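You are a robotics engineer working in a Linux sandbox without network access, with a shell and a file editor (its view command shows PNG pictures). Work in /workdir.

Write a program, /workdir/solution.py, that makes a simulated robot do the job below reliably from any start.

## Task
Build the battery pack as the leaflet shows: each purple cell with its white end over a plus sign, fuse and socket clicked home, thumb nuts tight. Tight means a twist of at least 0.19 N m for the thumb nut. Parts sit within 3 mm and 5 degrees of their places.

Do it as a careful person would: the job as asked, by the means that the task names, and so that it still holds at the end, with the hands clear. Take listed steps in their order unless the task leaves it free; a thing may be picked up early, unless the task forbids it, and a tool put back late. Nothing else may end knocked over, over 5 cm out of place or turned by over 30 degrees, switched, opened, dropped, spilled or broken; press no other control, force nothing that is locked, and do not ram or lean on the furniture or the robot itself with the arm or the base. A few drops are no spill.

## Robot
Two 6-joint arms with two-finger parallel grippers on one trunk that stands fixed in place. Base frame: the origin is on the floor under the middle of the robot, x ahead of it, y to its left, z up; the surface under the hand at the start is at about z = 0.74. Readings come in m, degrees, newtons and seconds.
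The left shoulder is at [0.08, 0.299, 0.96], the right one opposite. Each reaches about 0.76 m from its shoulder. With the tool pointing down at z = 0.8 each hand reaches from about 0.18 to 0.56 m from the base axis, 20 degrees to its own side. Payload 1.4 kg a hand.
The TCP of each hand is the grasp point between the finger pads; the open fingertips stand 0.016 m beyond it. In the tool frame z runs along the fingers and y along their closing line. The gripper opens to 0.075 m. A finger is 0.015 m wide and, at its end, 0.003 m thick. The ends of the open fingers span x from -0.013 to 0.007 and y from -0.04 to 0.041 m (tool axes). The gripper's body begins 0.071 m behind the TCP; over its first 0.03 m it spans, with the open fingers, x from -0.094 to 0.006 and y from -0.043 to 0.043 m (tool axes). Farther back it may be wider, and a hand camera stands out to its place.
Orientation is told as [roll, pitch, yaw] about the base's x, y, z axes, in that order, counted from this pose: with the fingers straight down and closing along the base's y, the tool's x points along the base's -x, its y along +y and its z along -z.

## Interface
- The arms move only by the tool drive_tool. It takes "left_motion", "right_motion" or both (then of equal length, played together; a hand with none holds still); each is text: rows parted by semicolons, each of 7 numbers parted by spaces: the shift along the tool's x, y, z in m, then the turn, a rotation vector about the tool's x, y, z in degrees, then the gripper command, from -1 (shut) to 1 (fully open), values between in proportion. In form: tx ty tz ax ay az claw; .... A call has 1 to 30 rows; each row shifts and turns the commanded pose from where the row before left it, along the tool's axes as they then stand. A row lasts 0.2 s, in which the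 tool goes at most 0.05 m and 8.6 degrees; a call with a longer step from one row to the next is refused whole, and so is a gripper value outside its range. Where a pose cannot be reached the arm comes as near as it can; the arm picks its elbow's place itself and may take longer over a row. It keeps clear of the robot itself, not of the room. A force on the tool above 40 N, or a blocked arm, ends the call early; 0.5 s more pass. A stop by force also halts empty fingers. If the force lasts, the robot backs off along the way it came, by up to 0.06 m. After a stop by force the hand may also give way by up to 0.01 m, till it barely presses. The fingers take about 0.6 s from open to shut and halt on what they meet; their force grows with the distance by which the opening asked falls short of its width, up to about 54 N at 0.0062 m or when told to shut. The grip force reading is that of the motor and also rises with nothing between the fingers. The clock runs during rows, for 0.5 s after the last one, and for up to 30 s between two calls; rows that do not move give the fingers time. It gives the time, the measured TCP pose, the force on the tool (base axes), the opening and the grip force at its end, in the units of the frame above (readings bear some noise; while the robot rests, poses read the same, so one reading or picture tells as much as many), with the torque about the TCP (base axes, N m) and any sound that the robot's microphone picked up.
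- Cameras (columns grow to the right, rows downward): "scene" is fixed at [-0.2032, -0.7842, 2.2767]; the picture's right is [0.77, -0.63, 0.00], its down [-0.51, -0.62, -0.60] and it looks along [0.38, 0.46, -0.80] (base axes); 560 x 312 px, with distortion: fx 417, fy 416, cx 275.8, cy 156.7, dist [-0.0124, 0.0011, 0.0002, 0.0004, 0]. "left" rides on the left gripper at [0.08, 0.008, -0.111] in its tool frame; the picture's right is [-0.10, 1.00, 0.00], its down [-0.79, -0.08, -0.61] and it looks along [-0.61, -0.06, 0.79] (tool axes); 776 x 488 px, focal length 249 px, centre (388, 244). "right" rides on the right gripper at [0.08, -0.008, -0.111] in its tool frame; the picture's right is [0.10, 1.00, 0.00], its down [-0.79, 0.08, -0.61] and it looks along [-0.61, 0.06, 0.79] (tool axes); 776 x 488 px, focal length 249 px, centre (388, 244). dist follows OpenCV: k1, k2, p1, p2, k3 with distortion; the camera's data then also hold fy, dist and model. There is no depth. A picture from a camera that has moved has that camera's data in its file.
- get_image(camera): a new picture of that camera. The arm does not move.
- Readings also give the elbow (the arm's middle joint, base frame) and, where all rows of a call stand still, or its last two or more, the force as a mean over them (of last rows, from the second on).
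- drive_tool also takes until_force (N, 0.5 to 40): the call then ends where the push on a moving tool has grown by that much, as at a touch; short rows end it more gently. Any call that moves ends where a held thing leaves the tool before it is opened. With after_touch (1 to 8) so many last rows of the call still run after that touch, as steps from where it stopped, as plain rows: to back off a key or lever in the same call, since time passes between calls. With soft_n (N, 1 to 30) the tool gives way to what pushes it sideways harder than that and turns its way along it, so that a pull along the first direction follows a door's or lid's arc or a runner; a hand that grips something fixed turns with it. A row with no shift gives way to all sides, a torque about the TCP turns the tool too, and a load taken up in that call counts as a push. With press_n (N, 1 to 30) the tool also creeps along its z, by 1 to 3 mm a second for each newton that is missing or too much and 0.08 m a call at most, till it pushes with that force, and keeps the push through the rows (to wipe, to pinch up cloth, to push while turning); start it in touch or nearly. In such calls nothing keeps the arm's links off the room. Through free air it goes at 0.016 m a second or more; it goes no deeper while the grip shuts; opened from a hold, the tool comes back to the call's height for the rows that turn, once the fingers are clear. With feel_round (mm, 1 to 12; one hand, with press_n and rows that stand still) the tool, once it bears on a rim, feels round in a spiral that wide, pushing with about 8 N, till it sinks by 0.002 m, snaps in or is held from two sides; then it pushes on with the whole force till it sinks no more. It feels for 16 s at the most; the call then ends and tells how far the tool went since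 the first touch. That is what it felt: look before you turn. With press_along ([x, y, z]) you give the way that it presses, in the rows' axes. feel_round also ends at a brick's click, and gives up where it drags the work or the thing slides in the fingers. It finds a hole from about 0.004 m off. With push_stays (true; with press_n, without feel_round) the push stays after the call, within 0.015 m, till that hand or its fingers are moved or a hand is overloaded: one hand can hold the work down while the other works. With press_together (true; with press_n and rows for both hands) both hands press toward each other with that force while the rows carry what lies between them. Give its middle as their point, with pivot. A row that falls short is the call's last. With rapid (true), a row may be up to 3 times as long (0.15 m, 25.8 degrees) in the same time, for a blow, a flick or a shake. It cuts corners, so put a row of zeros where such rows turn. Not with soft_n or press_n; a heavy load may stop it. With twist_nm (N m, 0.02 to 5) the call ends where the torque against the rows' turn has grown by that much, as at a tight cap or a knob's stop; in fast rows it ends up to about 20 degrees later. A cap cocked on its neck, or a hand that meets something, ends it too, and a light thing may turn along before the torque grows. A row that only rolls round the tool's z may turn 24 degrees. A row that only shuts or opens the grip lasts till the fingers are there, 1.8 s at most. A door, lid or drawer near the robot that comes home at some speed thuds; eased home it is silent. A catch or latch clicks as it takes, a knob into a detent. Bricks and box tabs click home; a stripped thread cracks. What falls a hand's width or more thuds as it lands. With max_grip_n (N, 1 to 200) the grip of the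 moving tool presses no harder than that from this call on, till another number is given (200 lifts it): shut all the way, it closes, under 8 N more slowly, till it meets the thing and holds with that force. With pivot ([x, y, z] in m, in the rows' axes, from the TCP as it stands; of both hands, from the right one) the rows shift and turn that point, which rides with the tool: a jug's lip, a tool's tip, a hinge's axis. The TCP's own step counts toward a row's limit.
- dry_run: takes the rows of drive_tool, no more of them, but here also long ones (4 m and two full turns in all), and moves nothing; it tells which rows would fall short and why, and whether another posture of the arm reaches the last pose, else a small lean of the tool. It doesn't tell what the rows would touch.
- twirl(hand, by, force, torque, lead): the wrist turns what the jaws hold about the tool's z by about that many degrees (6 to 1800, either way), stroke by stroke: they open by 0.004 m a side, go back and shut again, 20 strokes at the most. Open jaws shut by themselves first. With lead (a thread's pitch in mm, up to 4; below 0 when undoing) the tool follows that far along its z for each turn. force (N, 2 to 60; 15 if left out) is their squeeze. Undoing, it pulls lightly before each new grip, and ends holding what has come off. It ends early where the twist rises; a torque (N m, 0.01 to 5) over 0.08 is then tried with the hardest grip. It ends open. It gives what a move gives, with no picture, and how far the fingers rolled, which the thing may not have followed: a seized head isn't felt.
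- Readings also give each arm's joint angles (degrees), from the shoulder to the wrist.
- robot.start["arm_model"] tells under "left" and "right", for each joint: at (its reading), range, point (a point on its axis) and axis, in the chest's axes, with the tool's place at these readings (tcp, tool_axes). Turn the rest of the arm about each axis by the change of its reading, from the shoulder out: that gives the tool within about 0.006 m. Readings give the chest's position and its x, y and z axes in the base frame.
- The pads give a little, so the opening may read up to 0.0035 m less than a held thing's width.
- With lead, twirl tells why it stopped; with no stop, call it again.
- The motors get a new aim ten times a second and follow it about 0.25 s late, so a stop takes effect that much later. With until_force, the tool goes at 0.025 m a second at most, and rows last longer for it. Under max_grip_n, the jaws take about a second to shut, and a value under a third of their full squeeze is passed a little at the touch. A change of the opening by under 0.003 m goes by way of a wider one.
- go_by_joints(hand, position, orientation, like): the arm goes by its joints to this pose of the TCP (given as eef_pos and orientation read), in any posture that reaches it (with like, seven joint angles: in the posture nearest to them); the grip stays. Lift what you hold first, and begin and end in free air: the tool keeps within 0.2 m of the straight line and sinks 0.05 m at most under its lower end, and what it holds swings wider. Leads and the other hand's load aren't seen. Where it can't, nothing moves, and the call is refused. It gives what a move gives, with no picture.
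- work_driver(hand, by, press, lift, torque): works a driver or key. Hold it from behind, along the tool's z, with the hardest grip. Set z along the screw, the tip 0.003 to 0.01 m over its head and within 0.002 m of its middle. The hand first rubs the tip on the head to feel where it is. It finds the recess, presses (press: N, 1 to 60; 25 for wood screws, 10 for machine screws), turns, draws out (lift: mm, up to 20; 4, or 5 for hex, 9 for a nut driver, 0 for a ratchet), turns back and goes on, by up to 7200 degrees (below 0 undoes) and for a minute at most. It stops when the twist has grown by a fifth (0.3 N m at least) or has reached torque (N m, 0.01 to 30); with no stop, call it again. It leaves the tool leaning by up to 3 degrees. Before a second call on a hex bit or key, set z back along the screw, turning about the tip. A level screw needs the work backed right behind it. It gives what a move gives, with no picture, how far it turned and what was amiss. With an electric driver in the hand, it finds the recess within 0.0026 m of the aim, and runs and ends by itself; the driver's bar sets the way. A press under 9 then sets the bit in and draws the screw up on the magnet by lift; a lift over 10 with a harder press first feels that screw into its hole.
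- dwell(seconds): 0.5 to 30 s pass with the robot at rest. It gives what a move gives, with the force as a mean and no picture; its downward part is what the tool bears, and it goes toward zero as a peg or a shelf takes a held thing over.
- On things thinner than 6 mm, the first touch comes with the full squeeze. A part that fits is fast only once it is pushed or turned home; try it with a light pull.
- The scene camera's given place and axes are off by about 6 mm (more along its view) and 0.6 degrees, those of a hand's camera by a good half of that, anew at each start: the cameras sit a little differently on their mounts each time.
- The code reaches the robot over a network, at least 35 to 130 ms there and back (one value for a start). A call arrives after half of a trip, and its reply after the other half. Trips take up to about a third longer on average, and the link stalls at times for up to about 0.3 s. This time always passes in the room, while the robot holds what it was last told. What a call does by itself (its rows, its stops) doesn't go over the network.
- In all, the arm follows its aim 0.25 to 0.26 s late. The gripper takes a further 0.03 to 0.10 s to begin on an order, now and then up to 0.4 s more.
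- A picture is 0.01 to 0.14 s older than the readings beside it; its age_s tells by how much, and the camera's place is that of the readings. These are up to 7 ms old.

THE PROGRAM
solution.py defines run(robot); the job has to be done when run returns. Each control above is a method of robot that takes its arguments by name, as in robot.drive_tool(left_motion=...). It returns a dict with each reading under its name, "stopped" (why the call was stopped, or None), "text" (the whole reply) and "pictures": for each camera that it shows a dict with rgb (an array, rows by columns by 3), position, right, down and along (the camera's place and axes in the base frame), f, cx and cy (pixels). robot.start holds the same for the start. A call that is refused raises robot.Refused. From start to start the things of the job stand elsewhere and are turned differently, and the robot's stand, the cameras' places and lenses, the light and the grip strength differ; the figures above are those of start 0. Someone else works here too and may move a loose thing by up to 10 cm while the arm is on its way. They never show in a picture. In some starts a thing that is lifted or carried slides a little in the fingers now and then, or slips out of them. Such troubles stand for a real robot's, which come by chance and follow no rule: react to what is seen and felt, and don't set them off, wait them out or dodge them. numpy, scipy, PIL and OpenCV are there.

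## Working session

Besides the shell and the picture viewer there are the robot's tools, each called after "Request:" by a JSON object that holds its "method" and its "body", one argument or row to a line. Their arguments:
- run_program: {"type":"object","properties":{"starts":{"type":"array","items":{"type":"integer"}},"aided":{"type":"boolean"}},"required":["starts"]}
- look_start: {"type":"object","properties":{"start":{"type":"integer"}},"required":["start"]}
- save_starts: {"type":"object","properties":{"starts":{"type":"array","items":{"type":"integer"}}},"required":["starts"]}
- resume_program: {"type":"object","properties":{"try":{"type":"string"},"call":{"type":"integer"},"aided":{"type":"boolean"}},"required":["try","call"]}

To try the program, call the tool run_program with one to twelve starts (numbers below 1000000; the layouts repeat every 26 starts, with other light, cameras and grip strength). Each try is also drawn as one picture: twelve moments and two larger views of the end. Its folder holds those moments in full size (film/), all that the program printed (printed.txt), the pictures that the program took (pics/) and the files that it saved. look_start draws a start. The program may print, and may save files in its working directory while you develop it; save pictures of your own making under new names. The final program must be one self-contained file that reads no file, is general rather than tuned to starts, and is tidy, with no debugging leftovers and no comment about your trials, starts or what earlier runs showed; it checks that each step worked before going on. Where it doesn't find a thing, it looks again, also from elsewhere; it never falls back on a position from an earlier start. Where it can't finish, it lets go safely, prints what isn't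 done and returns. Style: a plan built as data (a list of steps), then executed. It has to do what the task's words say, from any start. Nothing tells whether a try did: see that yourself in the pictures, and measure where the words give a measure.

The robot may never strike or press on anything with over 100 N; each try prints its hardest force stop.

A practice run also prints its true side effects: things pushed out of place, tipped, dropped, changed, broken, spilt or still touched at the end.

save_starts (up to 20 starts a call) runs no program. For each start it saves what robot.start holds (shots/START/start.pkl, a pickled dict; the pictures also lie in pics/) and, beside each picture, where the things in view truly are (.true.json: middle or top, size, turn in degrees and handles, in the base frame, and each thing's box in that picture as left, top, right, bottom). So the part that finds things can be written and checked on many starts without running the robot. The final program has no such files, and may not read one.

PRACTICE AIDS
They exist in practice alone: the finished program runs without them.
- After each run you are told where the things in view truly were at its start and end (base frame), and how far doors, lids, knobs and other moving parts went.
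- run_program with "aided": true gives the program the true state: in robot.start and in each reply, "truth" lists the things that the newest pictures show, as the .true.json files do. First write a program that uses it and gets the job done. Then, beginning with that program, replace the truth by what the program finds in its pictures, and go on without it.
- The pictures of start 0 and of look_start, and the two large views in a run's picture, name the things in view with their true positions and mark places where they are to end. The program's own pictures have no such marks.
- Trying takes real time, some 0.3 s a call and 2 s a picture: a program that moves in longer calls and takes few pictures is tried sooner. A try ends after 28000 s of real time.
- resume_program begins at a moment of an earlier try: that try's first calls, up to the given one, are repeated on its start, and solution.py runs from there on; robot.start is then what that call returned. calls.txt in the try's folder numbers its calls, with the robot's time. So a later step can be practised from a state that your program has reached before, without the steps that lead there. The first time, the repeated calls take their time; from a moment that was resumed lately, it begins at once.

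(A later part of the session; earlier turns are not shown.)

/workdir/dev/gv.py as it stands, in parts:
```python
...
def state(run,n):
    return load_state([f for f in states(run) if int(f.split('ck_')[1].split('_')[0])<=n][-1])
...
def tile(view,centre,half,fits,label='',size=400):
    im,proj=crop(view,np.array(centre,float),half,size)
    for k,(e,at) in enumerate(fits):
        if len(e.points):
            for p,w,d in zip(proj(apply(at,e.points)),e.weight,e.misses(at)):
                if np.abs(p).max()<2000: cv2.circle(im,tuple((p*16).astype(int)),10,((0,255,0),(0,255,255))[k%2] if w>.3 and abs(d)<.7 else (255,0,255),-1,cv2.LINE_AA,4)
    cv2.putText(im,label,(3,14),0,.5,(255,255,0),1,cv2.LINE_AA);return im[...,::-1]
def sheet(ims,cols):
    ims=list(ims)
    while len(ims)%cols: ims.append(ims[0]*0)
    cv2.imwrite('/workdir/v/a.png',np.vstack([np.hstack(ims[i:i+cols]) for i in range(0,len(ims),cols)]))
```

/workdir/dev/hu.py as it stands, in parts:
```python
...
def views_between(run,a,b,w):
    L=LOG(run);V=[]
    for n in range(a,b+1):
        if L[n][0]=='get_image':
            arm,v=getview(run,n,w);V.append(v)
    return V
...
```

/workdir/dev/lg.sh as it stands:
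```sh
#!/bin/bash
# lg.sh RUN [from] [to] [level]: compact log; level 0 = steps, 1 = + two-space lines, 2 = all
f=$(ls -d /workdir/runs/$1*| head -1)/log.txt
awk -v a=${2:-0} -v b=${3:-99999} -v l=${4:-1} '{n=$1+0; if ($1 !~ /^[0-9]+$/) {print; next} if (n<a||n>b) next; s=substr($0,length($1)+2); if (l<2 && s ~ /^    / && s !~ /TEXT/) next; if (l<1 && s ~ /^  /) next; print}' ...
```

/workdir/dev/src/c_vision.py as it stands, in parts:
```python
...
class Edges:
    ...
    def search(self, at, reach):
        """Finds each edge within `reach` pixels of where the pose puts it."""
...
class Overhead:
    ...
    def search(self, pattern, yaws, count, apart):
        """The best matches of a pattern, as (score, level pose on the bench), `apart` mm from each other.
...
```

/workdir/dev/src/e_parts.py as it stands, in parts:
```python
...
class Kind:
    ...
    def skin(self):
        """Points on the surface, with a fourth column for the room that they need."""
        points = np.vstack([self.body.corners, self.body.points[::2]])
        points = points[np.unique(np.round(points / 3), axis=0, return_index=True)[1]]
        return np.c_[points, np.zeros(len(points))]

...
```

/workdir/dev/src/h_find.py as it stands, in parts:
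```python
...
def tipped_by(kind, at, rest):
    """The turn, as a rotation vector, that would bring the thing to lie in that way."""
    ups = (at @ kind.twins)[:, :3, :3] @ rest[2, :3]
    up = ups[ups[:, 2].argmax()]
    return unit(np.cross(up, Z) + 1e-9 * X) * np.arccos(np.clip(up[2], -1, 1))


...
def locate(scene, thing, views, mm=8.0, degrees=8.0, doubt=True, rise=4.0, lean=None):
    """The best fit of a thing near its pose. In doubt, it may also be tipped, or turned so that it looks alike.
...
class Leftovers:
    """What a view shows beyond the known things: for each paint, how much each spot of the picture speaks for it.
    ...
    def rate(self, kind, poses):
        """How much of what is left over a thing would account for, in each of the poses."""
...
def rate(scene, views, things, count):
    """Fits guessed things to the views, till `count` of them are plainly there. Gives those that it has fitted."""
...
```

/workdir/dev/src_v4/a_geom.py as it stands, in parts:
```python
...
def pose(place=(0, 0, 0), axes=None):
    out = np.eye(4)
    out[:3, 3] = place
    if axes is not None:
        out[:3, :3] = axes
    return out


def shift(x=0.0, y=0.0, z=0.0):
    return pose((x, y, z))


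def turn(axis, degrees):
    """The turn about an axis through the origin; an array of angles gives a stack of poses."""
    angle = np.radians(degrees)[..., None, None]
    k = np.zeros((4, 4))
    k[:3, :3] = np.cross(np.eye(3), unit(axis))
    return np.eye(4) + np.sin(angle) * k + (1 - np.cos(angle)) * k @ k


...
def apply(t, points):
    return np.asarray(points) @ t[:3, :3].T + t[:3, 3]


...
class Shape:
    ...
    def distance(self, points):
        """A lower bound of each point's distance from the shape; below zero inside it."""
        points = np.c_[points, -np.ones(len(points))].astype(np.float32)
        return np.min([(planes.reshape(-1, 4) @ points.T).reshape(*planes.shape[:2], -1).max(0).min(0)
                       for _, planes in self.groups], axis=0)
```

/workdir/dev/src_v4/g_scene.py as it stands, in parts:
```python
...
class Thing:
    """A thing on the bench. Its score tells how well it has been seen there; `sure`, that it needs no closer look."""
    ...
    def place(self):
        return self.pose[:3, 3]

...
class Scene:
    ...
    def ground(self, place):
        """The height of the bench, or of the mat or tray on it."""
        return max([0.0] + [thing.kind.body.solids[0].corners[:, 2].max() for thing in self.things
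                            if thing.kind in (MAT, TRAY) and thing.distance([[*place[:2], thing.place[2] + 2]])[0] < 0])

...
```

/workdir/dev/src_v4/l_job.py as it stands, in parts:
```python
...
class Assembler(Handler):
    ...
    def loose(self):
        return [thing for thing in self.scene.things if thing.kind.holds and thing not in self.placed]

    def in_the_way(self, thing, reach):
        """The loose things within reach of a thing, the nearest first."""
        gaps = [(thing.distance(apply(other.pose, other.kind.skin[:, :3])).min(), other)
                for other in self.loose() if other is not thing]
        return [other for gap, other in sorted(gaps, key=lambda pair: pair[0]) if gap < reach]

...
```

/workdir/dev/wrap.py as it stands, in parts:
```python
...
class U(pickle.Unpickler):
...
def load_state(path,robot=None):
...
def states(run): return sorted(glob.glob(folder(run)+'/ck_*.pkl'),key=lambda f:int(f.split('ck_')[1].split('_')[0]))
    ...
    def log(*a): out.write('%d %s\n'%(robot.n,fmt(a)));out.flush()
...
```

View /workdir/v/a.png

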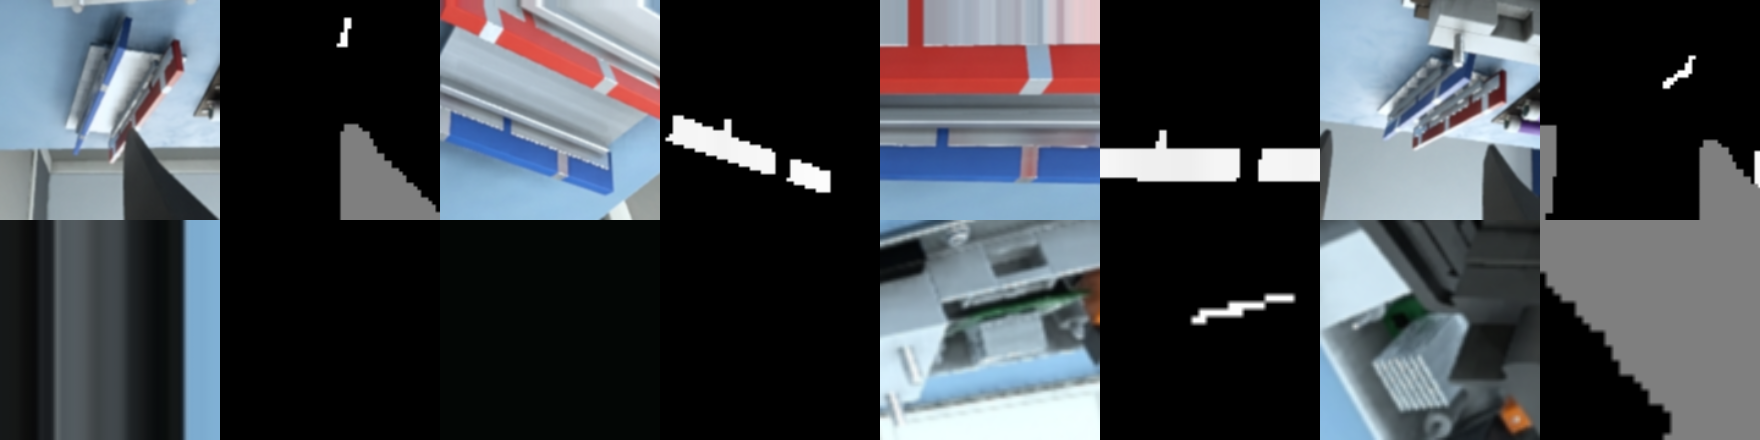

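```bash
cd /workdir/dev; cat > hu3.py <<'E'
from hu import *
run='033_start17';w=state(run,650);sc=w.scene;bar=[t for t in sc.things if t.kind is BAR][0];sc.things.remove(bar);ims=[]
for a,b in ((644,655),(656,661)):
    V=views_between(run,a,b,w)
    for dx in (-30,-15,0,15,30):
        th=Thing(BAR,shift(410+dx,223+dx*.12,7)@turn(Z,97));fit=locate(sc,th,V,doubt=False)
        S=[Leftovers(v,sc.things) for v in V]
        print(dx,fit.pose[:3,3].round(1),'%.2f %.2f %.2f'%(fit.score,fit.share,fit.agreement),'votes %.2f'%sum(s.rate(BAR,fit.pose[None])[0] for s in S))
        if dx==0: ims+=[tile(v,fit.pose[:3,3],130,[(e,o)],'',400) for v,e,o in list(zip(V,fit.edges,fit.own))[:4]]
sheet(ims,4)
E
python hu3.py
```

```text
-30 [386.6 220.7   4.7] 0.60 0.63 0.58 votes 0.60
-15 [395.6 222.1   4.7] 0.61 0.71 0.52 votes 0.55
0 [412.5 223.9   4.3] 0.59 0.71 0.50 votes 0.47
15 [414.7 223.8   6.1] 0.61 0.72 0.52 votes 0.51
30 [432.3 226.7   5. ] 0.56 0.64 0.50 votes 0.23
-30 [384.  216.6   6.3] 0.52 0.46 0.58 votes 0.33
-15 [397.2 218.7   5.9] 0.53 0.47 0.60 votes 0.34
0 [401.5 218.9   6.2] 0.53 0.48 0.59 votes 0.38
15 [417.7 220.9   6.6] 0.56 0.53 0.60 votes 0.27
30 [430.6 222.2   5.6] 0.52 0.46 0.60 votes 0.25
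```

View /workdir/v/a.png

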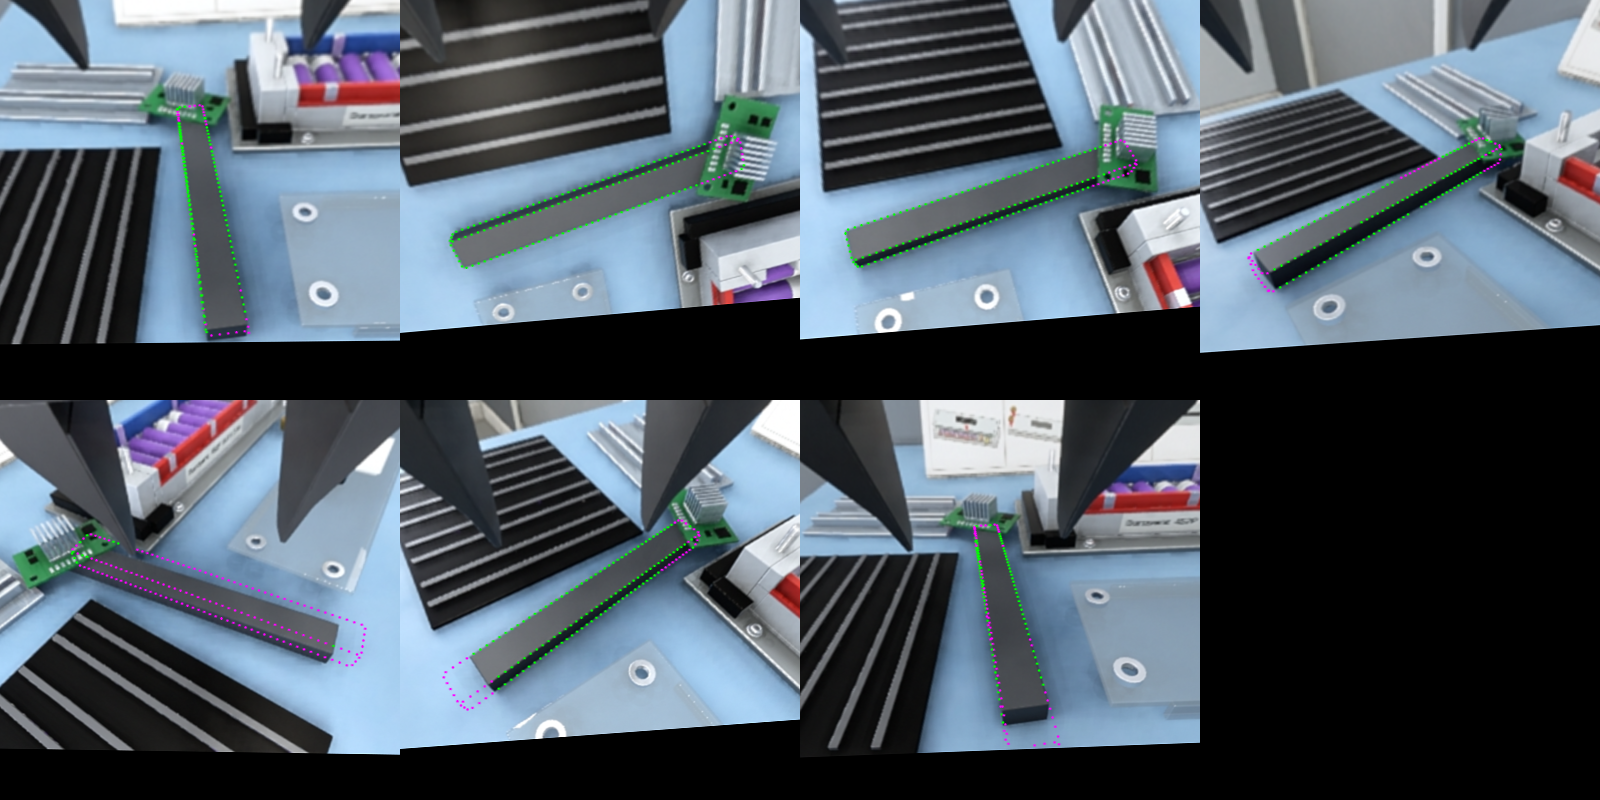

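```bash
cd /workdir/dev; python - <<'E'
from gv import *
for run in ('033_start17','030_start3','033_start14','033_start16','033_start18','031_start10'):
    w=load_state(states(run)[0]);L=w.loose() if hasattr(w,'loose') else None
    w.__class__=Assembler;w.placed=[]
    for t in w.loose():
        low=apply(t.pose,t.kind.body.corners)[:,2].min()-w.scene.ground(t.place)
        near=[(o.kind.name,round(float(t.distance(apply(o.pose,o.kind.skin[:,:3])).min()),1)) for o in w.in_the_way(t,6)]
        if near or low>3: print(run,t.kind.name,t.place.round(),'low %.1f'%low,'tip %.2f'%np.linalg.norm(tipped_by(t.kind,t.pose,t.kind.rests[0])),'score %.2f'%t.score,t.sure,near)
E
W=140 ./lg.sh 033_start13 556 700 2 | grep -v "housing\|settle\|    down" | head -50
```

```text
033_start17 lid [365.  18.  18.] low -0.8 tip 0.00 score 0.69 False [('bar', -0.4)]
033_start17 bar [ 357. -223.    4.] low -3.2 tip 0.03 score 0.58 False [('lid', -0.2), ('board', 5.6)]
033_start17 socket [ 521. -197.   24.] low 1.6 tip 0.00 score 0.85 False [('nut', -2.2)]
033_start17 cell [345. 365.  12.] low 3.2 tip 0.00 score 0.75 True []
033_start17 cell [426. 364.  13.] low 3.7 tip 0.00 score 0.75 False []
033_start17 cell [426. 406.  13.] low 4.2 tip 0.00 score 0.70 False []
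033_start17 board [ 387. -353.   24.] low 12.8 tip 0.05 score 0.68 False []
033_start17 cell [425. 322.  13.] low 4.3 tip 0.00 score 0.67 False []
033_start17 red plate [524. 336.  20.] low 4.2 tip 0.04 score 0.63 False []
033_start17 blue plate [568. 333.  21.] low 5.0 tip 0.02 score 0.58 False []
033_start17 nut [ 514. -178.   15.] low -0.7 tip 0.42 score 0.39 False [('socket', -1.5)]
030_start3 bar [ 304. -349.    7.] low 0.3 tip 0.00 score 0.55 False [('board', 0.0)]
030_start3 socket [ 491. -379.   26.] low 4.0 tip 0.00 score 0.80 False []
030_start3 red plate [500. 281.  21.] low 5.3 tip 0.02 score 0.67 False []
030_start3 board [ 315. -403.   25.] low 13.7 tip 0.05 score 0.66 False [('bar', -0.2)]
030_start3 blue plate [544. 280.  22.] low 5.4 tip 0.02 score 0.64 False []
033_start14 bar [ 415. -444.    6.] low -2.6 tip 0.14 score 0.69 False [('board', 2.3)]
033_start14 red plate [612. 132.  21.] low 5.0 tip 0.02 score 0.70 False []
033_start14 board [ 381. -372.   20.] low 0.3 tip 0.27 score 0.61 False [('bar', 2.2)]
033_start14 blue plate [647. 158.  21.] low 5.1 tip 0.02 score 0.56 False []
033_start16 socket [ 595. -394.   26.] low 4.5 tip 0.00 score 0.81 False []
033_start16 red plate [613. 281.  20.] low 4.4 tip 0.00 score 0.68 False []
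033_start16 blue plate [658. 284.  20.] low 4.2 tip 0.03 score 0.66 False []
033_start18 lid [408. -98.  18.] low -0.2 tip 0.00 score 0.68 False [('cell', 1.4)]
033_start18 fuse [ 631. -486.   10.] low 5.4 tip 0.00 score 0.79 False []
033_start18 red plate [624. 189.  21.] low 5.1 tip 0.00 score 0.65 False []
033_start18 cell [463.  67.   8.] low -0.7 tip 0.00 score 0.64 False [('lid', 1.4)]
033_start18 blue plate [666. 201.  21.] low 4.7 tip 0.00 score 0.59 False []
031_start10 bar [ 304. -368.    8.] low 0.0 tip 0.03 score 0.84 True [('board', 0.5)]
031_start10 cell [460. 201.  12.] low 3.3 tip 0.00 score 0.82 True []
031_start10 cell [380. 199.  13.] low 3.9 tip 0.00 score 0.74 False []
031_start10 board [ 296. -490.   18.] low -1.1 tip 0.27 score 0.73 False [('bar', -0.7)]
031_start10 cell [379. 241.  12.] low 3.4 tip 0.00 score 0.72 False []
031_start10 red plate [615. 229.  21.] low 4.8 tip 0.00 score 0.69 False []
031_start10 blue plate [658. 221.  21.] low 4.9 tip 0.02 score 0.66 False []
556 seat 0.38 0.23 miss 1.31 3.54 [0.6 -0.5 2.4 0.3 -3 -0.2]
556 match bar 0.38 -> [0.37, 0.26, 0.15, 0.32, 0.38, 0.17, 0.29] [-0.6 -5.6 1.1 4.1 1.4 -178.9]
556 seat 0.38 miss 0.70 5.59 [0.3 -0.4 4.9 -0.3 -0.8 0 ]
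556 truth (([419., -142., 36]), 90.0, 0) seat [415.2 -150.2 35.4]
556 ===== fuse t 995 cpu 176
562 match fuse 0.55 -> [0.58, 0.58, 0.32, 0.54, 0.17, 0.19, 0.15] [-0.7 0.7 1.7 -2.6 0.6 -1.6]
562 plan first 0.07 last 0.14 direct 0.14
562 move fuse [461 -534 24] right w 8.40 open 22.40 skew 0 cost 0.00 joints [-25 65 36 79 1 -32] direct
565 hover 0.59 0.61 81 [-0.4 -0.5 0.4 -0.1 0 -1.8]
570 down [0.3 -1.9 0.5 -0.3 0 0 ] [0.1 0.9 1.1]
571 gap 7.70 of 8.40
572 ways [0.0] 0
575 held [0.43, 0.44, 0.45, 0.46, 0.47, 0.5, 0.49] 1 52 [-0.6 -0.6 1.4 0.1 0.2 -0.4] [-0.1 -0.5 0.4 0.3 0 -0.6] gap 7.70
575 line-up 4.41 2.08 release [0 0 0 0 0 0] 16.40
578 held [0.45, 0.44, 0.48, 0.46, 0.46, 0.52, 0.46] 0 53 [0.1 -0.2 0.2 0 0.3 -0.1] [0 -0.1 0 0.1 0 -0.1] gap 7.70
578 line-up 0.96 0.34 release [0 0 0 0 0 0] 16.40
579 down 12.86 [-1.9 0.3 -0.4 0.1 0.4 0 ] [1 0.2 2 ]
580 down 9.64 [-2.1 -0.1 1.9 0.1 0.4 -0.1] [0 -0.8 7.2]
581 down 6.43 [-2.6 0.1 4.3 0.1 0.5 -0.2] [1.6 -0.6 12.8]
582 TEXT None | ['the right tool went since the first touch: [0.0003, -0.0003, -0.0001]']
582 felt 0 [1.4 0 9.6]
583 held [0.42, 0.41, 0.5] 0 55 [0.3 -0.1 -0.3 -0.2 0.1 -0.1] [0 0 0 -0.1 0 0 ] gap 7.70
583 inserted 11.93 0.00 [-2.4 0.5 11.6 0.5 1.1 -0.9]
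584 ways [0.0] 1
588 held [0.45, 0.43, 0.49, 0.42, 0.51, 0.54, 0.46] 0 52 [0.2 -0.2 -0.2 0 0.2 -0.2] [-0.1 -0.1 0 0.1 0 -0.1] gap 7.70
588 line-up 3.07 3.46 release [0 0 0 0 0 0] 16.40
593 held [0.43, 0.42, 0.47, 0.56, 0.49, 0.54, 0.46] 0 54 [0.6 -0.1 -0.7 -0.1 0.3 -0.1] [0 0 0 0 0 0] gap 7.70
593 line-up 0.91 0.37 release [0 0 0 0 0 0] 16.40
596 down 12.80 [-0.3 0.7 0 0.1 0.1 0.1] [-0.6 0 1.8]
597 down 9.60 [-0.2 0 2.3 0.1 0.2 0 ] [-1.3 0.1 9.1]
598 TEXT None | ['the right tool went since the first touch: [0.0006, -0.0001, -0.0009]']
598 felt 0 [1.6 0.7 11 ]
599 held [0.43, 0.42, 0.5] 0 53 [0.4 0 -0.4 -0.1 0.1 -0.1] [0 0.1 0 -0.1 -0.1 0.1] gap 7.70
599 inserted 12.15 0.00 [-3.3 0.4 11.8 0.5 1.4 -1.1]
600 ways [0.0] 2
604 held [0.46, 0.45, 0.56] 0 52 [-0.2 0.1 0.3 -0.1 0.2 0 ] [-0.1 0.1 0 -0.1 0 0.1] gap 7.70
604 line-up 1.33 0.28 release [0 0 0 0 0 0] 16.40
607 held [0.46, 0.46, 0.54] 1 53 [0.1 -0.1 0.1 -0.1 0.2 -0.1] [0 0 0 0 0 -0] gap 7.70
607 line-up 0.67 0.18 release [0 0 0 0 0 0] 16.40
610 down 12.80 [0.1 -0.2 0.2 0.1 -0.1 0.1] [0.5 0 1 ]
611 down 9.60 [-0.2 0.1 2 0.1 0 0.3] [1.1 0.9 7.7]
612 down 6.40 [-0.4 -0.3 4.5 0.1 0.1 0.4] [2.3 -0.8 13.6]
613 TEXT None | ['the right tool went since the first touch: [-0.0001, -0.0002, 0.0002]']
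613 felt 0 [-1.5 0.1 8.5]
614 held [0.41, 0.41, 0.5] 0 55 [0.4 -0.2 -0.2 -0.1 0.2 -0.2] [0.1 -0.1 0.1 0.1 -0.1 -0.1] gap 7.70
614 inserted 12.13 0.00 [2.4 0.6 12 0.6 0.5 0.8]
615 TROUBLE the fuse does not go in
620 held [0.61, 0.6, 0.6] 0 52 [0.6 0.4 -0.9 -0.1 0.3 0.2] [0.2 0.5 -0.3 -0.2 0.1 0.5] gap 7.70
630 match fuse 0.58 -> [0.27, 0.79] [-4.8 -10.4 -11 33.2 122.8 -125.8]
630 plan first 0.62 last 0.14 direct 22.49
```

```bash
cd /workdir/dev; cat fe.py | head -20; python fe.py "fuse" 03 | cut -c1-170; python fe.py "socket" 03 | cut -c1-170
```

```text
"""python fe.py runs-prefix: all feel_round calls: part, duration, way gone, height before (inserted) """
import rec,sys,re,glob,numpy as np
for d in sorted(sum([glob.glob('/workdir/runs/%s*'%a) for a in sys.argv[2:]],[])):
    run=d.split('/')[-1]
    try: lines=open(d+'/log.txt').read().split('\n');L=rec.log(run)
    except Exception: continue
    n0=int(lines[0].split()[0]) if 'resume' in open(d+'/calls.txt').read() else 0
    part=None;out=[]
    for i,l in enumerate(lines):
        if '=====' in l: part=l.split('=====')[1].split(' t ')[0].strip()
        if ' felt ' in l and part and re.search(sys.argv[1],part):
            n=int(l.split()[0])-n0
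            while L[n][0]!='drive_tool' or 'feel_round' not in L[n][1]: n-=1
            dt=L[n][2]['clock']-L[n-1][2]['clock'];t=L[n][2]['text'];m=re.search(r'first touch: \[(.*?)\]',t)
            ins=next((x for x in lines[i:i+5] if 'inserted' in x),'? ? ?').split()
            why=[x for x in t.split('\n') if not x.startswith(("stops so far","left_","right_","chest","clock","left joints","right joints","the right tool went","the left tool went"))]
            out.append('%s %d %.0fs %s rise %s %s'%(part[:6],n+n0,dt,np.round(np.array(eval(m.group(1)))*1e3,1).tolist() if m else '',ins[2][:4],' '.join(why)[:40]))
    if out: print(run,' | '.join(out))
030_start3 fuse 155 18s [0.1, 3.5, -2.7] rise -4.2  | fuse 182 3s [0.4, -0.4, -4.4] rise 2.25 heard: snap stopped in row 3 (right hand
030_start5 fuse 157 4s [0.2, -3.0, -7.4] rise -0.7 heard: snap stopped in row 3 (right hand
030_start6 fuse 204 18s [1.7, 0.0, -2.9] rise -3.4  | fuse 301 4s [0.4, 0.4, -6.3] rise -1.8 heard: snap stopped in row 3 (left hand)
030_start7 fuse 152 3s [0.7, -2.4, -7.5] rise 0.22 heard: snap stopped in row 3 (right hand
030_start8 fuse 160 4s [-0.1, -1.7, -6.9] rise 0.20 heard: snap stopped in row 3 (right hand
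030_start9 fuse 188 6s [0.1, -2.8, -7.2] rise -1.0 heard: snap stopped in row 3 (right hand
031_start0 fuse 1162 3s [0.4, -3.0, -8.3] rise -0.7 heard: snap stopped in row 3 (right hand
031_start1 fuse 761 18s [2.1, 0.0, -3.7] rise -3.9  | fuse 776 4s [0.8, -2.3, -8.1] rise 0.42 heard: snap stopped in row 3 (right hand
031_start10 fuse 829 3s [0.5, -2.2, -6.5] rise -0.5 heard: snap stopped in row 3 (right hand
031_start2 fuse 565 4s [2.5, -2.8, -12.8] rise 1.56 heard: snap stopped in row 3 (right hand
033_start13 fuse 582 17s [0.3, -0.3, -0.1] rise 11.9  | fuse 598 17s [0.6, -0.1, -0.9] rise 12.1  | fuse 613 17s [-0.1, -0.2, 0.2] rise 12.1  | fuse 666 18s [-1.6, 0.9, -
033_start14 fuse 658 4s [0.7, -2.4, -7.0] rise 0.61 heard: snap stopped in row 3 (right hand
033_start16 fuse 876 4s [0.3, -2.8, -7.5] rise -0.1 heard: snap stopped in row 3 (right hand
033_start17 fuse 839 3s [0.2, -0.1, -5.1] rise -0.5 heard: snap stopped in row 3 (right hand
033_start18 fuse 477 3s [-0.9, 0.3, -6.5] rise 1.18 heard: snap stopped in row 3 (right hand
030_start3 socket 214 3s [-0.3, -0.2, -4.4] rise 0.70 heard: snap stopped in row 3 (right hand
030_start5 socket 186 4s [-0.2, -0.1, -4.5] rise 0.61 heard: snap stopped in row 3 (right hand
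030_start6 socket 372 17s [-0.1, -0.4, 0.3] rise 2.00 
030_start7 socket 252 3s [0.2, 0.0, -4.9] rise -0.7 heard: snap stopped in row 3 (right hand
030_start8 socket 222 6s [-8.8, 1.2, -0.5] rise 18.3  | socket 235 2s [0.0, 0.2, -6.4] rise 0.66 heard: snap stopped in row 3 (right hand
030_start9 socket 225 3s [0.2, -0.1, -4.6] rise 0.48 heard: snap stopped in row 3 (right hand
031_start0 socket 1200 3s [0.2, 0.0, -5.0] rise 2.97 heard: snap stopped in row 3 (right hand
031_start1 socket 831 3s [0.0, -0.1, -5.8] rise -0.6 heard: snap stopped in row 3 (right hand
031_start10 socket 863 4s [2.4, 0.7, -22.2] rise -0.9 heard: snap stopped in row 3 (right hand
031_start2 socket 601 3s [0.3, -0.1, -5.6] rise 1.51 heard: snap stopped in row 3 (right hand
033_start13 socket 806 3s [0.1, 0.0, -4.2] rise -0.1 heard: snap stopped in row 3 (right hand
033_start14 socket 698 3s [0.2, 0.0, -4.7] rise -0.2 heard: snap stopped in row 3 (right hand
033_start16 socket 921 17s [-0.4, -0.7, -0.4] rise 16.8  | socket 944 17s [-0.2, -0.1, -0.2] rise 16.7  | socket 965 17s [0.6, -0.7, 0.3] rise 17.3  | socket 1001 4s [0.3
033_start17 socket 921 4s [-6.9, 1.6, -9.0] rise 15.4 stopped in row 3 (right hand): it sank a | socket 939 4s [-6.3, 0.9, -7.9] rise 14.4 stopped in row 3 (right hand): 
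033_start18 socket 530 4s [0.0, 0.0, -6.0] rise -0.9 heard: snap stopped in row 3 (right hand
```

```bash
cd /workdir/dev; python - <<'E'
import re,glob,numpy as np
np.set_printoptions(precision=1,suppress=True,linewidth=200)
from collections import defaultdict
D=defaultdict(list)
for d in sorted(glob.glob('/workdir/runs/03[13]*')):
    part=None;R={}
    for l in open(d+'/log.txt'):
        if '=====' in l: part=l.split('=====')[1].split(' t ')[0].strip()
        m=re.search(r'truth \(array\(\[(.*?)\]\).*seat \[(.*?)\]',l)
        if m: R[part]=np.array([float(x) for x in m.group(1).split(',')])-np.array([float(x) for x in m.group(2).split()])
    C=[v for k,v in R.items() if k in('cell 8','cell 7','cell 6')]
    if C:
        c=np.median(C,0)
        for k in ('fuse','socket','board','lid','bar','blue plate','red plate'):
            if k in R and np.abs(R[k]-c).max()<5: D[k].append(R[k]-c)
for k,v in D.items(): print(k,len(v),np.median(v,0),np.std(v,0))
E
python me2.py 033_start14 fuse | cut -c1-170| head; python me2.py 033_start16 fuse socket| cut -c1-170 | head -30; cat me2.py | head -12
```

```text
fuse 7 [ 0.6  1.1 -0.2] [1.3 0.8 0. ]
socket 8 [0.1 1.  0.3] [1.5 0.7 0.4]
board 7 [2.  1.7 0.3] [1.4 0.8 0. ]
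bar 7 [-0.7 -0.3  0.4] [0.6 0.6 0. ]
blue plate 8 [-1.6  0.7  0.2] [1.1 0.6 0. ]
red plate 8 [ 0.2 -0.3  0.2] [1.  1.2 0. ]
lid 4 [-0.1 -0.1 -0.2] [0.3 0.4 0. ]
033_start14 offset [-2.3 12.5  0. ]
   646 fuse r el 5 sc 0.59 now [-2.1 -1.  -0.2] fit [-0.6 -1.3 -0.8] taken [-2.1 -1.2 -1.5] z 42.0 tilt 3
   651 fuse r el 5 sc 0.88 now [-2.   0.2 -0.1] fit [-0.7 -1.5 -0.3] taken [-2.   0.2 -0.1] z 43.0 tilt 3
   654 fuse r el 6 sc 0.60 now [-1.4 -0.4 -0.6] fit [ 0.4 -5.9 -0.8] taken [-1.4 -0.4 -0.6] z 40.0 tilt 3
   659 fuse r el 1 sc 0.00 now [-2.  -0.6 -0.3] fit [-0.5 -3.6 -0.9] taken [-2.  -0.6 -0.3] z 25.0 tilt 5
033_start16 offset [-2.9 -7.5  0. ]
   866 fuse r el 6 sc 0.85 now [ 0.8 -1.  -1.2] fit [ 1.6  0.1 -0.8] taken [ 0.7 -1.2 -0.1] z 41.0 tilt 0
   871 fuse r el 6 sc 0.79 now [ 1.8 -2.3 -0.1] fit [ 2.4 -1.1  0.8] taken [ 1.7 -2.5  1.1] z 43.0 tilt 0
   877 fuse r el 0 sc 0.00 now [ 0.8  0.1 -0.9] fit [ 1.3 -0.5  0.2] taken [ 0.8 -0.2  0.3] z 25.0 tilt 7
   906 socket r el 45 sc 0.57 now [-0.6  0.2  1.6] fit [0.3 5.9 6.2] taken [ 0.8 -0.7  1.9] z 47.0 tilt 3
   911 socket r el 45 sc 0.51 now [ 0.  -0.7  0.9] fit [0.9 2.5 3.9] taken [ 0.  -0.7  0.9] z 52.0 tilt 6
   916 socket r el 44 sc 0.45 now [-1.2  0.9  1. ] fit [-0.   8.6  9.6] taken [0.3 0.3 0.6] z 52.0 tilt 5
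   922 socket r el 45 sc 0.45 now [0.3 0.9 0.3] fit [0.6 6.3 5.4] taken [0.4 0.7 0.1] z 39.0 tilt 8
   927 socket r el 44 sc 0.60 now [0.  0.3 0.9] fit [1.4 1.4 2.5] taken [0.  0.3 0.9] z 52.0 tilt 4
   932 socket r el 43 sc 0.54 now [-1.   0.8  0.7] fit [-0.1  6.9  7.1] taken [0.3 0.2 0.5] z 51.0 tilt 4
   937 socket r el 44 sc 0.47 now [-2.1  0.9  1. ] fit [-1.5  8.1  8.7] taken [-0.3 -0.1  0.7] z 50.0 tilt 6
   945 socket r el 43 sc 0.49 now [-0.4 -0.1  0.4] fit [-0.2  2.3  4.2] taken [-0.4 -0.3  0.3] z 39.0 tilt 8
   950 socket r el 43 sc 0.62 now [-0.7  0.6  0.2] fit [-0.5  5.7  3. ] taken [-0.1  0.2  0.1] z 49.0 tilt 3
   953 socket r el 44 sc 0.54 now [-0.1 -0.3  0.1] fit [0.8 1.1 1. ] taken [ 0.  -0.4  0.1] z 53.0 tilt 5
   956 socket r el 43 sc 0.49 now [-1.9  0.6  0.1] fit [-1.1  5.8  6.4] taken [-0.5 -0.1 -0.1] z 50.0 tilt 4
   966 socket r el 43 sc 0.49 now [-0.3 -0.2  0.3] fit [-0.2  3.2  3.7] taken [-0.2 -0.4  0.2] z 40.0 tilt 6
   986 socket r el 40 sc 0.73 now [ 2.1 -1.1 -1.1] fit [ 5.   1.1 -2.5] taken [ 0.3 -1.3 -1.5] z 54.0 tilt 1
   991 socket r el 40 sc 0.69 now [ 4.3 -0.3  0.2] fit [ 7.1  1.1 -2.1] taken [ 2.4 -0.6 -0.2] z 51.0 tilt 0
   994 socket r el 40 sc 0.68 now [ 1.9 -1.4 -1.1] fit [ 4.8 -0.1 -2.8] taken [-0.  -1.6 -1.4] z 50.0 tilt 1
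   1002 socket r el 40 sc 0.66 now [ 1.9 -1.2 -1.3] fit [ 2.3 -0.8  0.9] taken [ 1.  -1.3 -1.9] z 24.0 tilt 0
"""python me2.py RUN names: each in-hand measure: error of now / fit / taken against truth; frame offset from the seated parts"""
from wrap import *
from l_job import *
import rec,re
for d in sorted(glob.glob('/workdir/runs/%s*'%sys.argv[1])):
    if not os.path.exists(d+'/meas.pkl'): continue
    O=[[float(x) for x in re.findall(r'-?\d+\.?\d*',l.split('truth')[1])] for l in open(d+'/log.txt') if ' truth (' in l]
    O=np.array([np.array(o[:3])-o[-3:] for o in O]);O=O[np.abs(O).max(1)<18];off=np.median(O,0)*[1,1,0] if len(O) else np.zeros(3)
    f=open(d+'/meas.pkl','rb');print(d[-11:],'offset',off)
    try:
      while 1:
        m=pickle.load(f)
```

```bash
cd /workdir/dev; python fe.py "nut" 031 033 | sed 's/stopped in row 3 ([a-z]* hand): it sank[a-z ]*/SANK/g; s/thumb //g' | cut -c1-330; python fe.py board 031 033 | sed 's/stopped in row 3 ([a-z]* hand): it sank[a-z ]*/SANK/g' | cut -c1-200; W=120 ./lg.sh 033_start16 0 9999 0 | grep -v truth | cut -c1-70 | tr '\n' ';'
```

```text
031_start1  1023 8s [-3.3, 0.5, -8.5] rise 0.73 SANK|  1155 17s [0.6, -0.1, -1.4] rise 0.35  |  1271 7s [-3.1, -2.9, -7.9] rise 4.36 SANK|  1292 14s [-2.1, -2.2, -8.3] rise 3.06 SANK|  1431 18s [-0.2, 1.2, -2.0] rise 0.51 
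031_start10  958 17s [-1.8, 0.1, -1.4] rise 1.30  |  1080 17s [0.2, 0.0, -0.9] rise -1.1  |  1192 18s [-1.2, -1.4, -7.9] rise 0.90 SANK|  1298 17s [0.4, 0.0, -1.9] rise 0.48 
033_start13  915 17s [0.3, -0.2, -0.5] rise 0.81  |  1036 10s [0.5, 2.0, -8.3] rise 0.39 SANK|  1160 17s [-0.1, -0.3, -1.5] rise -1.1  |  1280 17s [0.1, -0.3, -2.1] rise -0.6 
033_start14  789 17s [1.4, 0.8, -4.9] rise 4.70  |  806 8s [1.4, 5.5, -5.3] rise 4.32 SANK|  818 17s [0.9, 2.2, -0.1] rise 4.11  |  852 13s [-3.9, 1.5, -9.0] rise 1.82 SANK|  989 17s [0.6, -0.2, -1.4] rise 1.07  |  1110 17s [0.9, -0.5, 0.0] rise 9.98  |  1133 17s [0.6, 0.0, -0.9] rise 2.19  |  1301 17s [0.5, 0.0, -1.5] rise -0.2
033_start16  1225 17s [-1.5, 1.4, -1.7] rise 1.01  |  1356 10s [1.9, -1.4, -8.0] rise 1.75 SANK|  1460 8s [-2.4, -1.6, -8.4] rise 4.12 SANK|  1478 18s [-0.5, -2.0, 0.0] rise 12.8  |  1499 15s [-0.6, 4.2, -8.2] rise 2.81 SANK|  1618 18s [-0.8, -1.5, -1.7] rise -0.5 
033_start17  1500 10s [4.0, -1.1, -7.7] rise 0.99 SANK|  1613 17s [-0.9, -0.5, -4.4] rise 5.28  |  1631 17s [3.4, -0.4, -4.2] rise 5.06  |  1650 17s [2.1, 0.9, 0.0] rise 9.49  |  1679 17s [0.9, -0.3, 0.2] rise 4.32  |  1696 17s [-6.6, 4.4, -4.4] rise 4.00  |  1713 17s [0.6, -0.8, 0.0] rise 9.27  |  1741 17s [0.7, -0.4, -0.1] ris
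031_start0 board 1220 8s [-2.0, -0.2, -7.5] rise 1.51 SANK
031_start1 board 859 18s [0.8, -0.1, 0.6] rise 2.39 
031_start10 board 888 4s [0.7, 1.3, -7.3] rise 3.50 SANK
031_start2 board 640 17s [0.9, 0.2, 0.1] rise 1.89 
033_start13 board 842 17s [0.8, 0.4, 0.6] rise 4.11 
033_start14 board 724 17s [0.1, -0.8, 0.7] rise 2.72 
033_start16 board 1031 11s [9.3, -1.7, 2.2] rise 13.0 right hand out of reach, approached as f | board 1072 17s [0.7, -0.8, 0.8] rise 2.68 
033_start18 board 587 17s [1.1, 0.5, -0.2] rise 0.99 
86 H [571.1 -25.4 2 ] 0.74 [(19, 1.09, 0.82), (19, 1.08, 0.68)];86 found 24 hou0.00 mat0.77 tra0.46 lid0.69 bar0.54 nut0.88 nut0.88 ce;86 marks [[0.5799999833106995, 0.8500000238418579, 0.01999999955296516;86 plus [1 1 -1 -1 1 1 -1 -1];86 ===== near t 180 cpu 39;86 ===== blue plate t 188 cpu 42;130 ===== red plate t 258 cpu 46;169 ===== cell 1 t 314 cpu 49;240 TROUBLE the cell 1 does not go in;258 TROUBLE the cell can't be set down as it is held;274 TROUBLE the fingers did not get hold of the cell;306 ===== cell 8 t 581 cpu 77;349 ===== cell 2 t 656 cpu 91;371 ===== cell 7 t 689 cpu 95;434 ===== cell 3 t 799 cpu 108;476 ===== cell 6 t 865 cpu 121;537 TROUBLE the cell 6 does not go in;565 ===== cell 4 t 1050 cpu 134;645 TROUBLE the cell 4 does not go in;695 ===== cell 5 t 1317 cpu 154;717 ===== bar t 1351 cpu 158;796 TROUBLE the bar does not go in;832 ===== fuse t 1618 cpu 175;887 ===== socket t 1713 cpu 189;967 TROUBLE the socket does not go in;1005 ===== board t 1975 cpu 202;1042 TROUBLE the board can't be set down as it is held;1076 ===== lid t 2115 cpu 213;1165 TROUBLE the lid does not go in;1205 ===== thumb nut 1 t 2506 cpu 227;1330 ===== thumb nut 2 t 2936 cpu 237;1445 ===== thumb nut 3 t 3252 cpu 244;1584 ===== thumb nut 4 t 3797 cpu 263;1706 ===== end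 t 4336 cpu 273;1706 mem 390;
```

```bash
cd /workdir/dev; W=130 ./lg.sh 033_start16 169 260 2 | grep -v "housing\|settle\|held" | head -64; python me2.py 033_start16 "cell 1" | cut -c1-130 | head -16
```

```text
169 seat 0.66 0.69 miss 0.50 0.78 [-0.1 0.4 0.6 0.1 -0.8 0 ]
169 truth (([532., 8., 26]), -90.0, 0) seat [534.2 14.6 25.6]
169 ===== cell 1 t 314 cpu 49
176 match cell 0.60 -> [0.65, 0.64, 0.41, 0.11, 0.08, 0.19, 0.12] [-0.8 0.4 -0.2 0 0 -0.4]
176 plan first 0.35 last 5.16 direct 5.64
176 move cell [611 175 9] left w 18.40 open 32.40 skew 0 cost 0.48 joints [-16 65 44 44 -12 -16] direct
179 hover 0.67 0.71 102 [-0.7 2.1 0.1 0 0 -0.1]
182 down [0.2 -0.1 1.4 -0.1 -0.1 -0.1] [0 -0.5 0.9]
183 gap 16.70 of 18.40
184 ways [inf, 0.8999999761581421, 0.20000000298023224] 0
187 line-up 3.55 1.10 release [0.1 -4 8.5 0 0 0 ] 22.80
190 line-up 1.73 1.16 release [0.1 -4 8.5 0 0 0 ] 22.80
191 down 6.78 [-0.6 -0.2 -1.7 0.1 0 0.2] [-2.4 1.8 0.7]
192 down 0.00 [-0.9 -0.2 0.2 0 0 0 ] [0.4 -0.1 1.1]
193 down 0.00 [-0.3 0.8 -1.5 0 0.2 -0.1] [3.4 -1.2 -1.6]
194 down 0.00 [6.9 -1.3 4.6 -0.1 -1.9 0.2] [-4.4 2.3 3.7]
195 down 0.00 [12 -2.4 11.4 0 -3.4 0.4] [-4.6 1.6 10.6]
198 wiggle 1.66 [-3.3 1.8 3.7]
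199 down 0.00 [10.7 -1.7 10.9 0.5 -3.1 0.3] [-5.3 1.2 11.3]
202 wiggle 1.58 [-2.3 2.2 3.7]
203 down 0.00 [9.4 -0.7 10.6 0.5 -2.8 0.2] [-2.1 0.5 10.1]
204 ways [inf, 1.0, 0.30000001192092896] 1
207 line-up 1.79 2.47 release [0.1 -4 8.5 0 0 0 ] 22.80
208 down 6.51 [0.3 0.1 1.4 0.2 -0.2 -0.1] [-3.7 1.7 0.1]
209 down 0.00 [0.2 0.1 1.5 0.2 -0.1 -0.1] [-0.2 -0.1 1 ]
210 down 0.00 [0.4 -0.3 0.1 -0.2 0 0.3] [2.6 -1.2 -2 ]
211 down 0.00 [4.8 -0.6 4.1 -0.4 -1.3 0.2] [-3.8 1.9 1.3]
212 down 0.00 [6.6 -1.4 10.6 0.2 -2 0.4] [-5.4 2.1 10.3]
215 wiggle 1.95 [-4.1 1.2 2.4]
216 down 0.00 [8.4 -0.2 10.1 0.3 -2.5 0.8] [-1.7 -1.3 10.9]
219 wiggle 1.69 [-2.9 1.6 4.1]
220 down 0.00 [9.4 -1.2 9.7 0.1 -2.6 0.8] [-1.9 -0.4 10.2]
221 ways [inf, 0.800000011920929, 0.20000000298023224] 2
224 line-up 2.53 2.47 release [0.1 -4 8.5 0 0 0 ] 22.80
229 line-up 1.05 0.62 release [0.1 -4 8.5 0 0 0 ] 22.80
230 down 18.72 [1.5 -0.9 2.8 -0.3 -0.4 -0.4] [0.3 -0.9 2 ]
231 down 9.36 [5.2 -0.3 9.5 0.3 -1.7 0 ] [-2.1 -1.8 13.3]
234 wiggle 1.75 [-4.5 1.6 4.3]
235 down 7.42 [6.6 0.4 10.9 1 -2 0.4] [-3.3 -0.9 13.4]
238 wiggle 1.87 [-4.8 1.5 3.8]
239 down 7.17 [7.6 0.6 10.7 0.8 -2.4 0.6] [-1.9 -2 14.3]
240 TROUBLE the cell 1 does not go in
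247 plan first 0.42 last 5.87 direct 7.97
247 move cell [485 105 9] left w 18.40 open 32.40 skew 0 cost 2.10 joints [-16 50 74 46 35 74] direct
250 hover 0.60 0.68 101 [-4.8 2.1 0.2 0 0 0.9]
253 down [-0.6 -0.1 -0.1 0.1 0.4 0.2] [-1 0.4 1.4]
254 gap 17.00 of 18.40
255 ways [inf, 1.7000000476837158, 0.6000000238418579] 3
033_start16 offset [-2.9 -7.5  0. ]
   187 cell 1 l el 17 sc 0.74 now [-2.3  0.9  0.2] fit [-1.8 -2.3 -0.1] taken [-2.4  0.8  0.3] z 60.0 tilt 69
   190 cell 1 l el 16 sc 0.72 now [-3.3  0.6  0.9] fit [-3.5 -2.7  1. ] taken [-3.5  0.5  1.1] z 61.0 tilt 69
   207 cell 1 l el 16 sc 0.65 now [-4.2  0.4  1.1] fit [-5.3 -0.3  1.7] taken [-4.1  0.3  1.3] z 58.0 tilt 69
   224 cell 1 l el 29 sc 0.64 now [-4.7  0.1  1.2] fit [-7.6 -3.3  3.3] taken [-3.9 -0.1  1.5] z 54.0 tilt 68
   229 cell 1 l el 31 sc 0.71 now [-4.4  1.2  1. ] fit [-6.5 -1.9  2.7] taken [-3.8  1.   1.3] z 53.0 tilt 70
   258 cell 1 l el 10 sc 0.74 now [ -3.7   3.6 -12.7] fit [ -1.9   3.  -12.8] taken [ -3.7   3.6 -12.7] z 61.0 tilt 33
   293 cell 1 r el 13 sc 0.59 now [-1.7  0.2 -0.7] fit [-1.2  4.1 -0.5] taken [-2.2  0.3 -0.6] z 59.0 tilt 43
   296 cell 1 r el 11 sc 0.60 now [-1.2  1.4 -0.4] fit [-1.1  4.3 -0.3] taken [-1.5  1.5 -0.3] z 60.0 tilt 28
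   303 cell 1 r el 22 sc 0.45 now [-2.3  0.4  0. ] fit [-4.5  3.   0.8] taken [-1.9  0.3  0.1] z 28.0 tilt 25
```

```bash
cd /workdir/dev; python me2.py 033_start16 "cell" bar lid plate nut board | awk '{k=$2$3; if(c[k]++<3) print}' | cut -c1-110 | head -50; W=130 ./lg.sh 033_start16 183 230 2 | grep "housing"
```

```text
033_start16 offset [-2.9 -7.5  0. ]
   107 blue pl l el 76 sc 0.46 now [ 2.  -0.6  1.9] fit [ 2.2 -3.1  2.9] taken [1.7 1.5 1.4] z 67.0 tilt 12
   110 blue pl l el 75 sc 0.37 now [ 0.8 -0.1  1.5] fit [ 1.  -3.5  3.7] taken [0.5 2.  0.9] z 68.0 tilt 13
   119 blue pl l el 77 sc 0.39 now [0.7 0.  0.4] fit [ 1.5 -2.8  0.6] taken [0.5 2.2 0. ] z 25.0 tilt 12
   150 red pla l el 24 sc 0.60 now [-1.6  1.3 -0.3] fit [-1.6  1.8  0.7] taken [-1.5  1.5 -0.7] z 68.0 tilt 4
   159 red pla l el 28 sc 0.57 now [-0.9  1.2 -0.4] fit [-0.2  2.7 -0.2] taken [-0.7  1.5 -0.7] z 29.0 tilt 3
   187 cell 1 l el 17 sc 0.74 now [-2.3  0.9  0.2] fit [-1.8 -2.3 -0.1] taken [-2.4  0.8  0.3] z 60.0 tilt 69
   190 cell 1 l el 16 sc 0.72 now [-3.3  0.6  0.9] fit [-3.5 -2.7  1. ] taken [-3.5  0.5  1.1] z 61.0 tilt 69
   207 cell 1 l el 16 sc 0.65 now [-4.2  0.4  1.1] fit [-5.3 -0.3  1.7] taken [-4.1  0.3  1.3] z 58.0 tilt 69
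   333 cell 8 r el 25 sc 0.78 now [-0.3 -1.2 -0.2] fit [-0.1  1.4  0.3] taken [-0.9 -1.2 -0.8] z 62.0 tilt 12
   340 cell 8 r el 36 sc 0.56 now [-0.7 -1.4  0.1] fit [-1.4 -0.   1. ] taken [-1.4 -1.5 -0.4] z 25.0 tilt 1
   361 cell 2 l el 22 sc 0.71 now [-1.6  1.6 -0.6] fit [-1.5  1.5 -0.2] taken [-1.8  1.7 -0.7] z 61.0 tilt 12
   368 cell 2 l el 34 sc 0.46 now [-1.9  0.7 -0.8] fit [-2.1 -1.3 -0.5] taken [-1.8  0.7 -0.6] z 26.0 tilt 1
   397 cell 7 r el 22 sc 0.69 now [-1.4  0.1  0.3] fit [-1.8  3.3  0.8] taken [-1.5  0.2  0.4] z 59.0 tilt 12
   400 cell 7 r el 21 sc 0.65 now [-1.4  0.   0.5] fit [-2.2  3.1  1.2] taken [-1.5  0.1  0.6] z 61.0 tilt 13
   417 cell 7 r el 41 sc 0.62 now [-1.   0.8  1.1] fit [-2.4  2.8  1.6] taken [-0.9  0.7  1.2] z 60.0 tilt 26
   460 cell 3 l el 19 sc 0.67 now [-1.4  0.5 -0.5] fit [-1.   0.4 -0.2] taken [-1.7  0.5 -0.6] z 60.0 tilt 13
   467 cell 3 l el 31 sc 0.44 now [-1.   1.  -0.2] fit [-0.7 -1.2 -0.7] taken [-1.5  0.9 -0.1] z 24.0 tilt 6
   487 cell 6 l el 20 sc 0.74 now [-1.4  0.2 -0.1] fit [-1.  -1.5  0. ] taken [-2.1  0.2 -0.5] z 60.0 tilt 20
   504 cell 6 l el 19 sc 0.70 now [-1.5  1.  -0. ] fit [-1.5 -0.5  0.5] taken [-2.1  1.  -0.5] z 61.0 tilt 20
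   521 cell 6 l el 31 sc 0.64 now [-2.2  0.3  0.3] fit [-2.7 -0.9  0.9] taken [-2.7  0.3 -0.3] z 52.0 tilt 16
   591 cell 4 r el 21 sc 0.66 now [-1.5  0.9 -0.4] fit [-1.5  2.9  0.4] taken [-1.4  0.9  0. ] z 60.0 tilt 19
   594 cell 4 r el 21 sc 0.65 now [-1.4  0.4 -0.6] fit [-1.7  2.6  0.4] taken [-1.3  0.4 -0.2] z 61.0 tilt 19
   611 cell 4 r el 17 sc 0.68 now [-1.7  0.1 -0.4] fit [-2.6  1.4  0.6] taken [-1.2 -0.1 -0. ] z 60.0 tilt 34
   707 cell 5 l el 21 sc 0.65 now [ 0.3  1.  -0.8] fit [-0.4  0.9  0.3] taken [-0.1  1.  -1.5] z 61.0 tilt 22
   714 cell 5 l el 32 sc 0.46 now [-0.2  0.1 -1.2] fit [-2.  -1.9 -0.2] taken [-0.3  0.1 -1.7] z 26.0 tilt 19
   735 bar r el 82 sc 0.56 now [-0.5  2.4  5.1] fit [-0.8  4.2  8.1] taken [-0.1  2.   5.1] z 51.0 tilt 3
   738 bar r el 82 sc 0.49 now [-0.9  2.1  4.1] fit [-2.   3.6  7.1] taken [-0.5  1.7  4.1] z 47.0 tilt 4
   741 bar r el 81 sc 0.50 now [-1.2  0.8  4.3] fit [-0.6  0.3  8.7] taken [-0.8  0.4  4.3] z 36.0 tilt 4
   1024 board r el 80 sc 0.57 now [1.6 0.1 3.8] fit [-0.2  2.   3.7] taken [ 0.5 -1.4  3.1] z 42.0 tilt 0
   1027 board r el 80 sc 0.58 now [ 0.7 -0.2  1. ] fit [-0.6  1.5  1.5] taken [-0.5 -1.6  0.4] z 42.0 tilt 1
   1032 board r el 83 sc 0.63 now [ 0.3  0.1 -1. ] fit [-1.7 -1.2  5.3] taken [-0.8 -1.4 -1.7] z 41.0 tilt 4
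   1095 lid r el 86 sc 0.86 now [-0.2  2.3  3.1] fit [0.5 3.3 5. ] taken [-0.1 -0.8  3.1] z 61.0 tilt 3
   1098 lid r el 85 sc 0.84 now [-0.1  1.9  2.6] fit [-0.1  4.4  4.8] taken [ 0.1 -1.4  2.5] z 69.0 tilt 1
   1105 lid r el 84 sc 0.80 now [-0.5  3.4  4.6] fit [-0.1  6.3  7.8] taken [-0.2  0.5  4.7] z 55.0 tilt 2
   1217 thumb n l el 21 sc 0.79 now [ 84.  336.5  66.7] fit [ 81.8 333.5  69.1] taken [ 84.4 336.6  67. ] z 5.
   1220 thumb n l el 23 sc 0.81 now [ 88.1 339.1  66.6] fit [ 85.9 336.2  69. ] taken [ 88.6 339.1  66.9] z 5.
   1226 thumb n l el 16 sc 0.77 now [ 86.2 339.1  54.9] fit [ 84.2 335.   59.5] taken [ 86.2 339.1  54.9] z 5.
187 housing 0.65 557 1 err [0.5 3.1 0.2 0.1 0.1 0.3]
190 housing 0.68 535 1 err [1.5 2.8 -0.4 -0.1 0 0 ]
207 housing 0.68 536 1 err [0.4 0.5 -0.1 0 0 -0.4]
224 housing 0.65 661 1 err [1.1 3.4 -0.5 -0.1 0 0 ]
229 housing 0.68 635 1 err [0.6 2.4 -0.3 -0.1 0.1 0 ]
```

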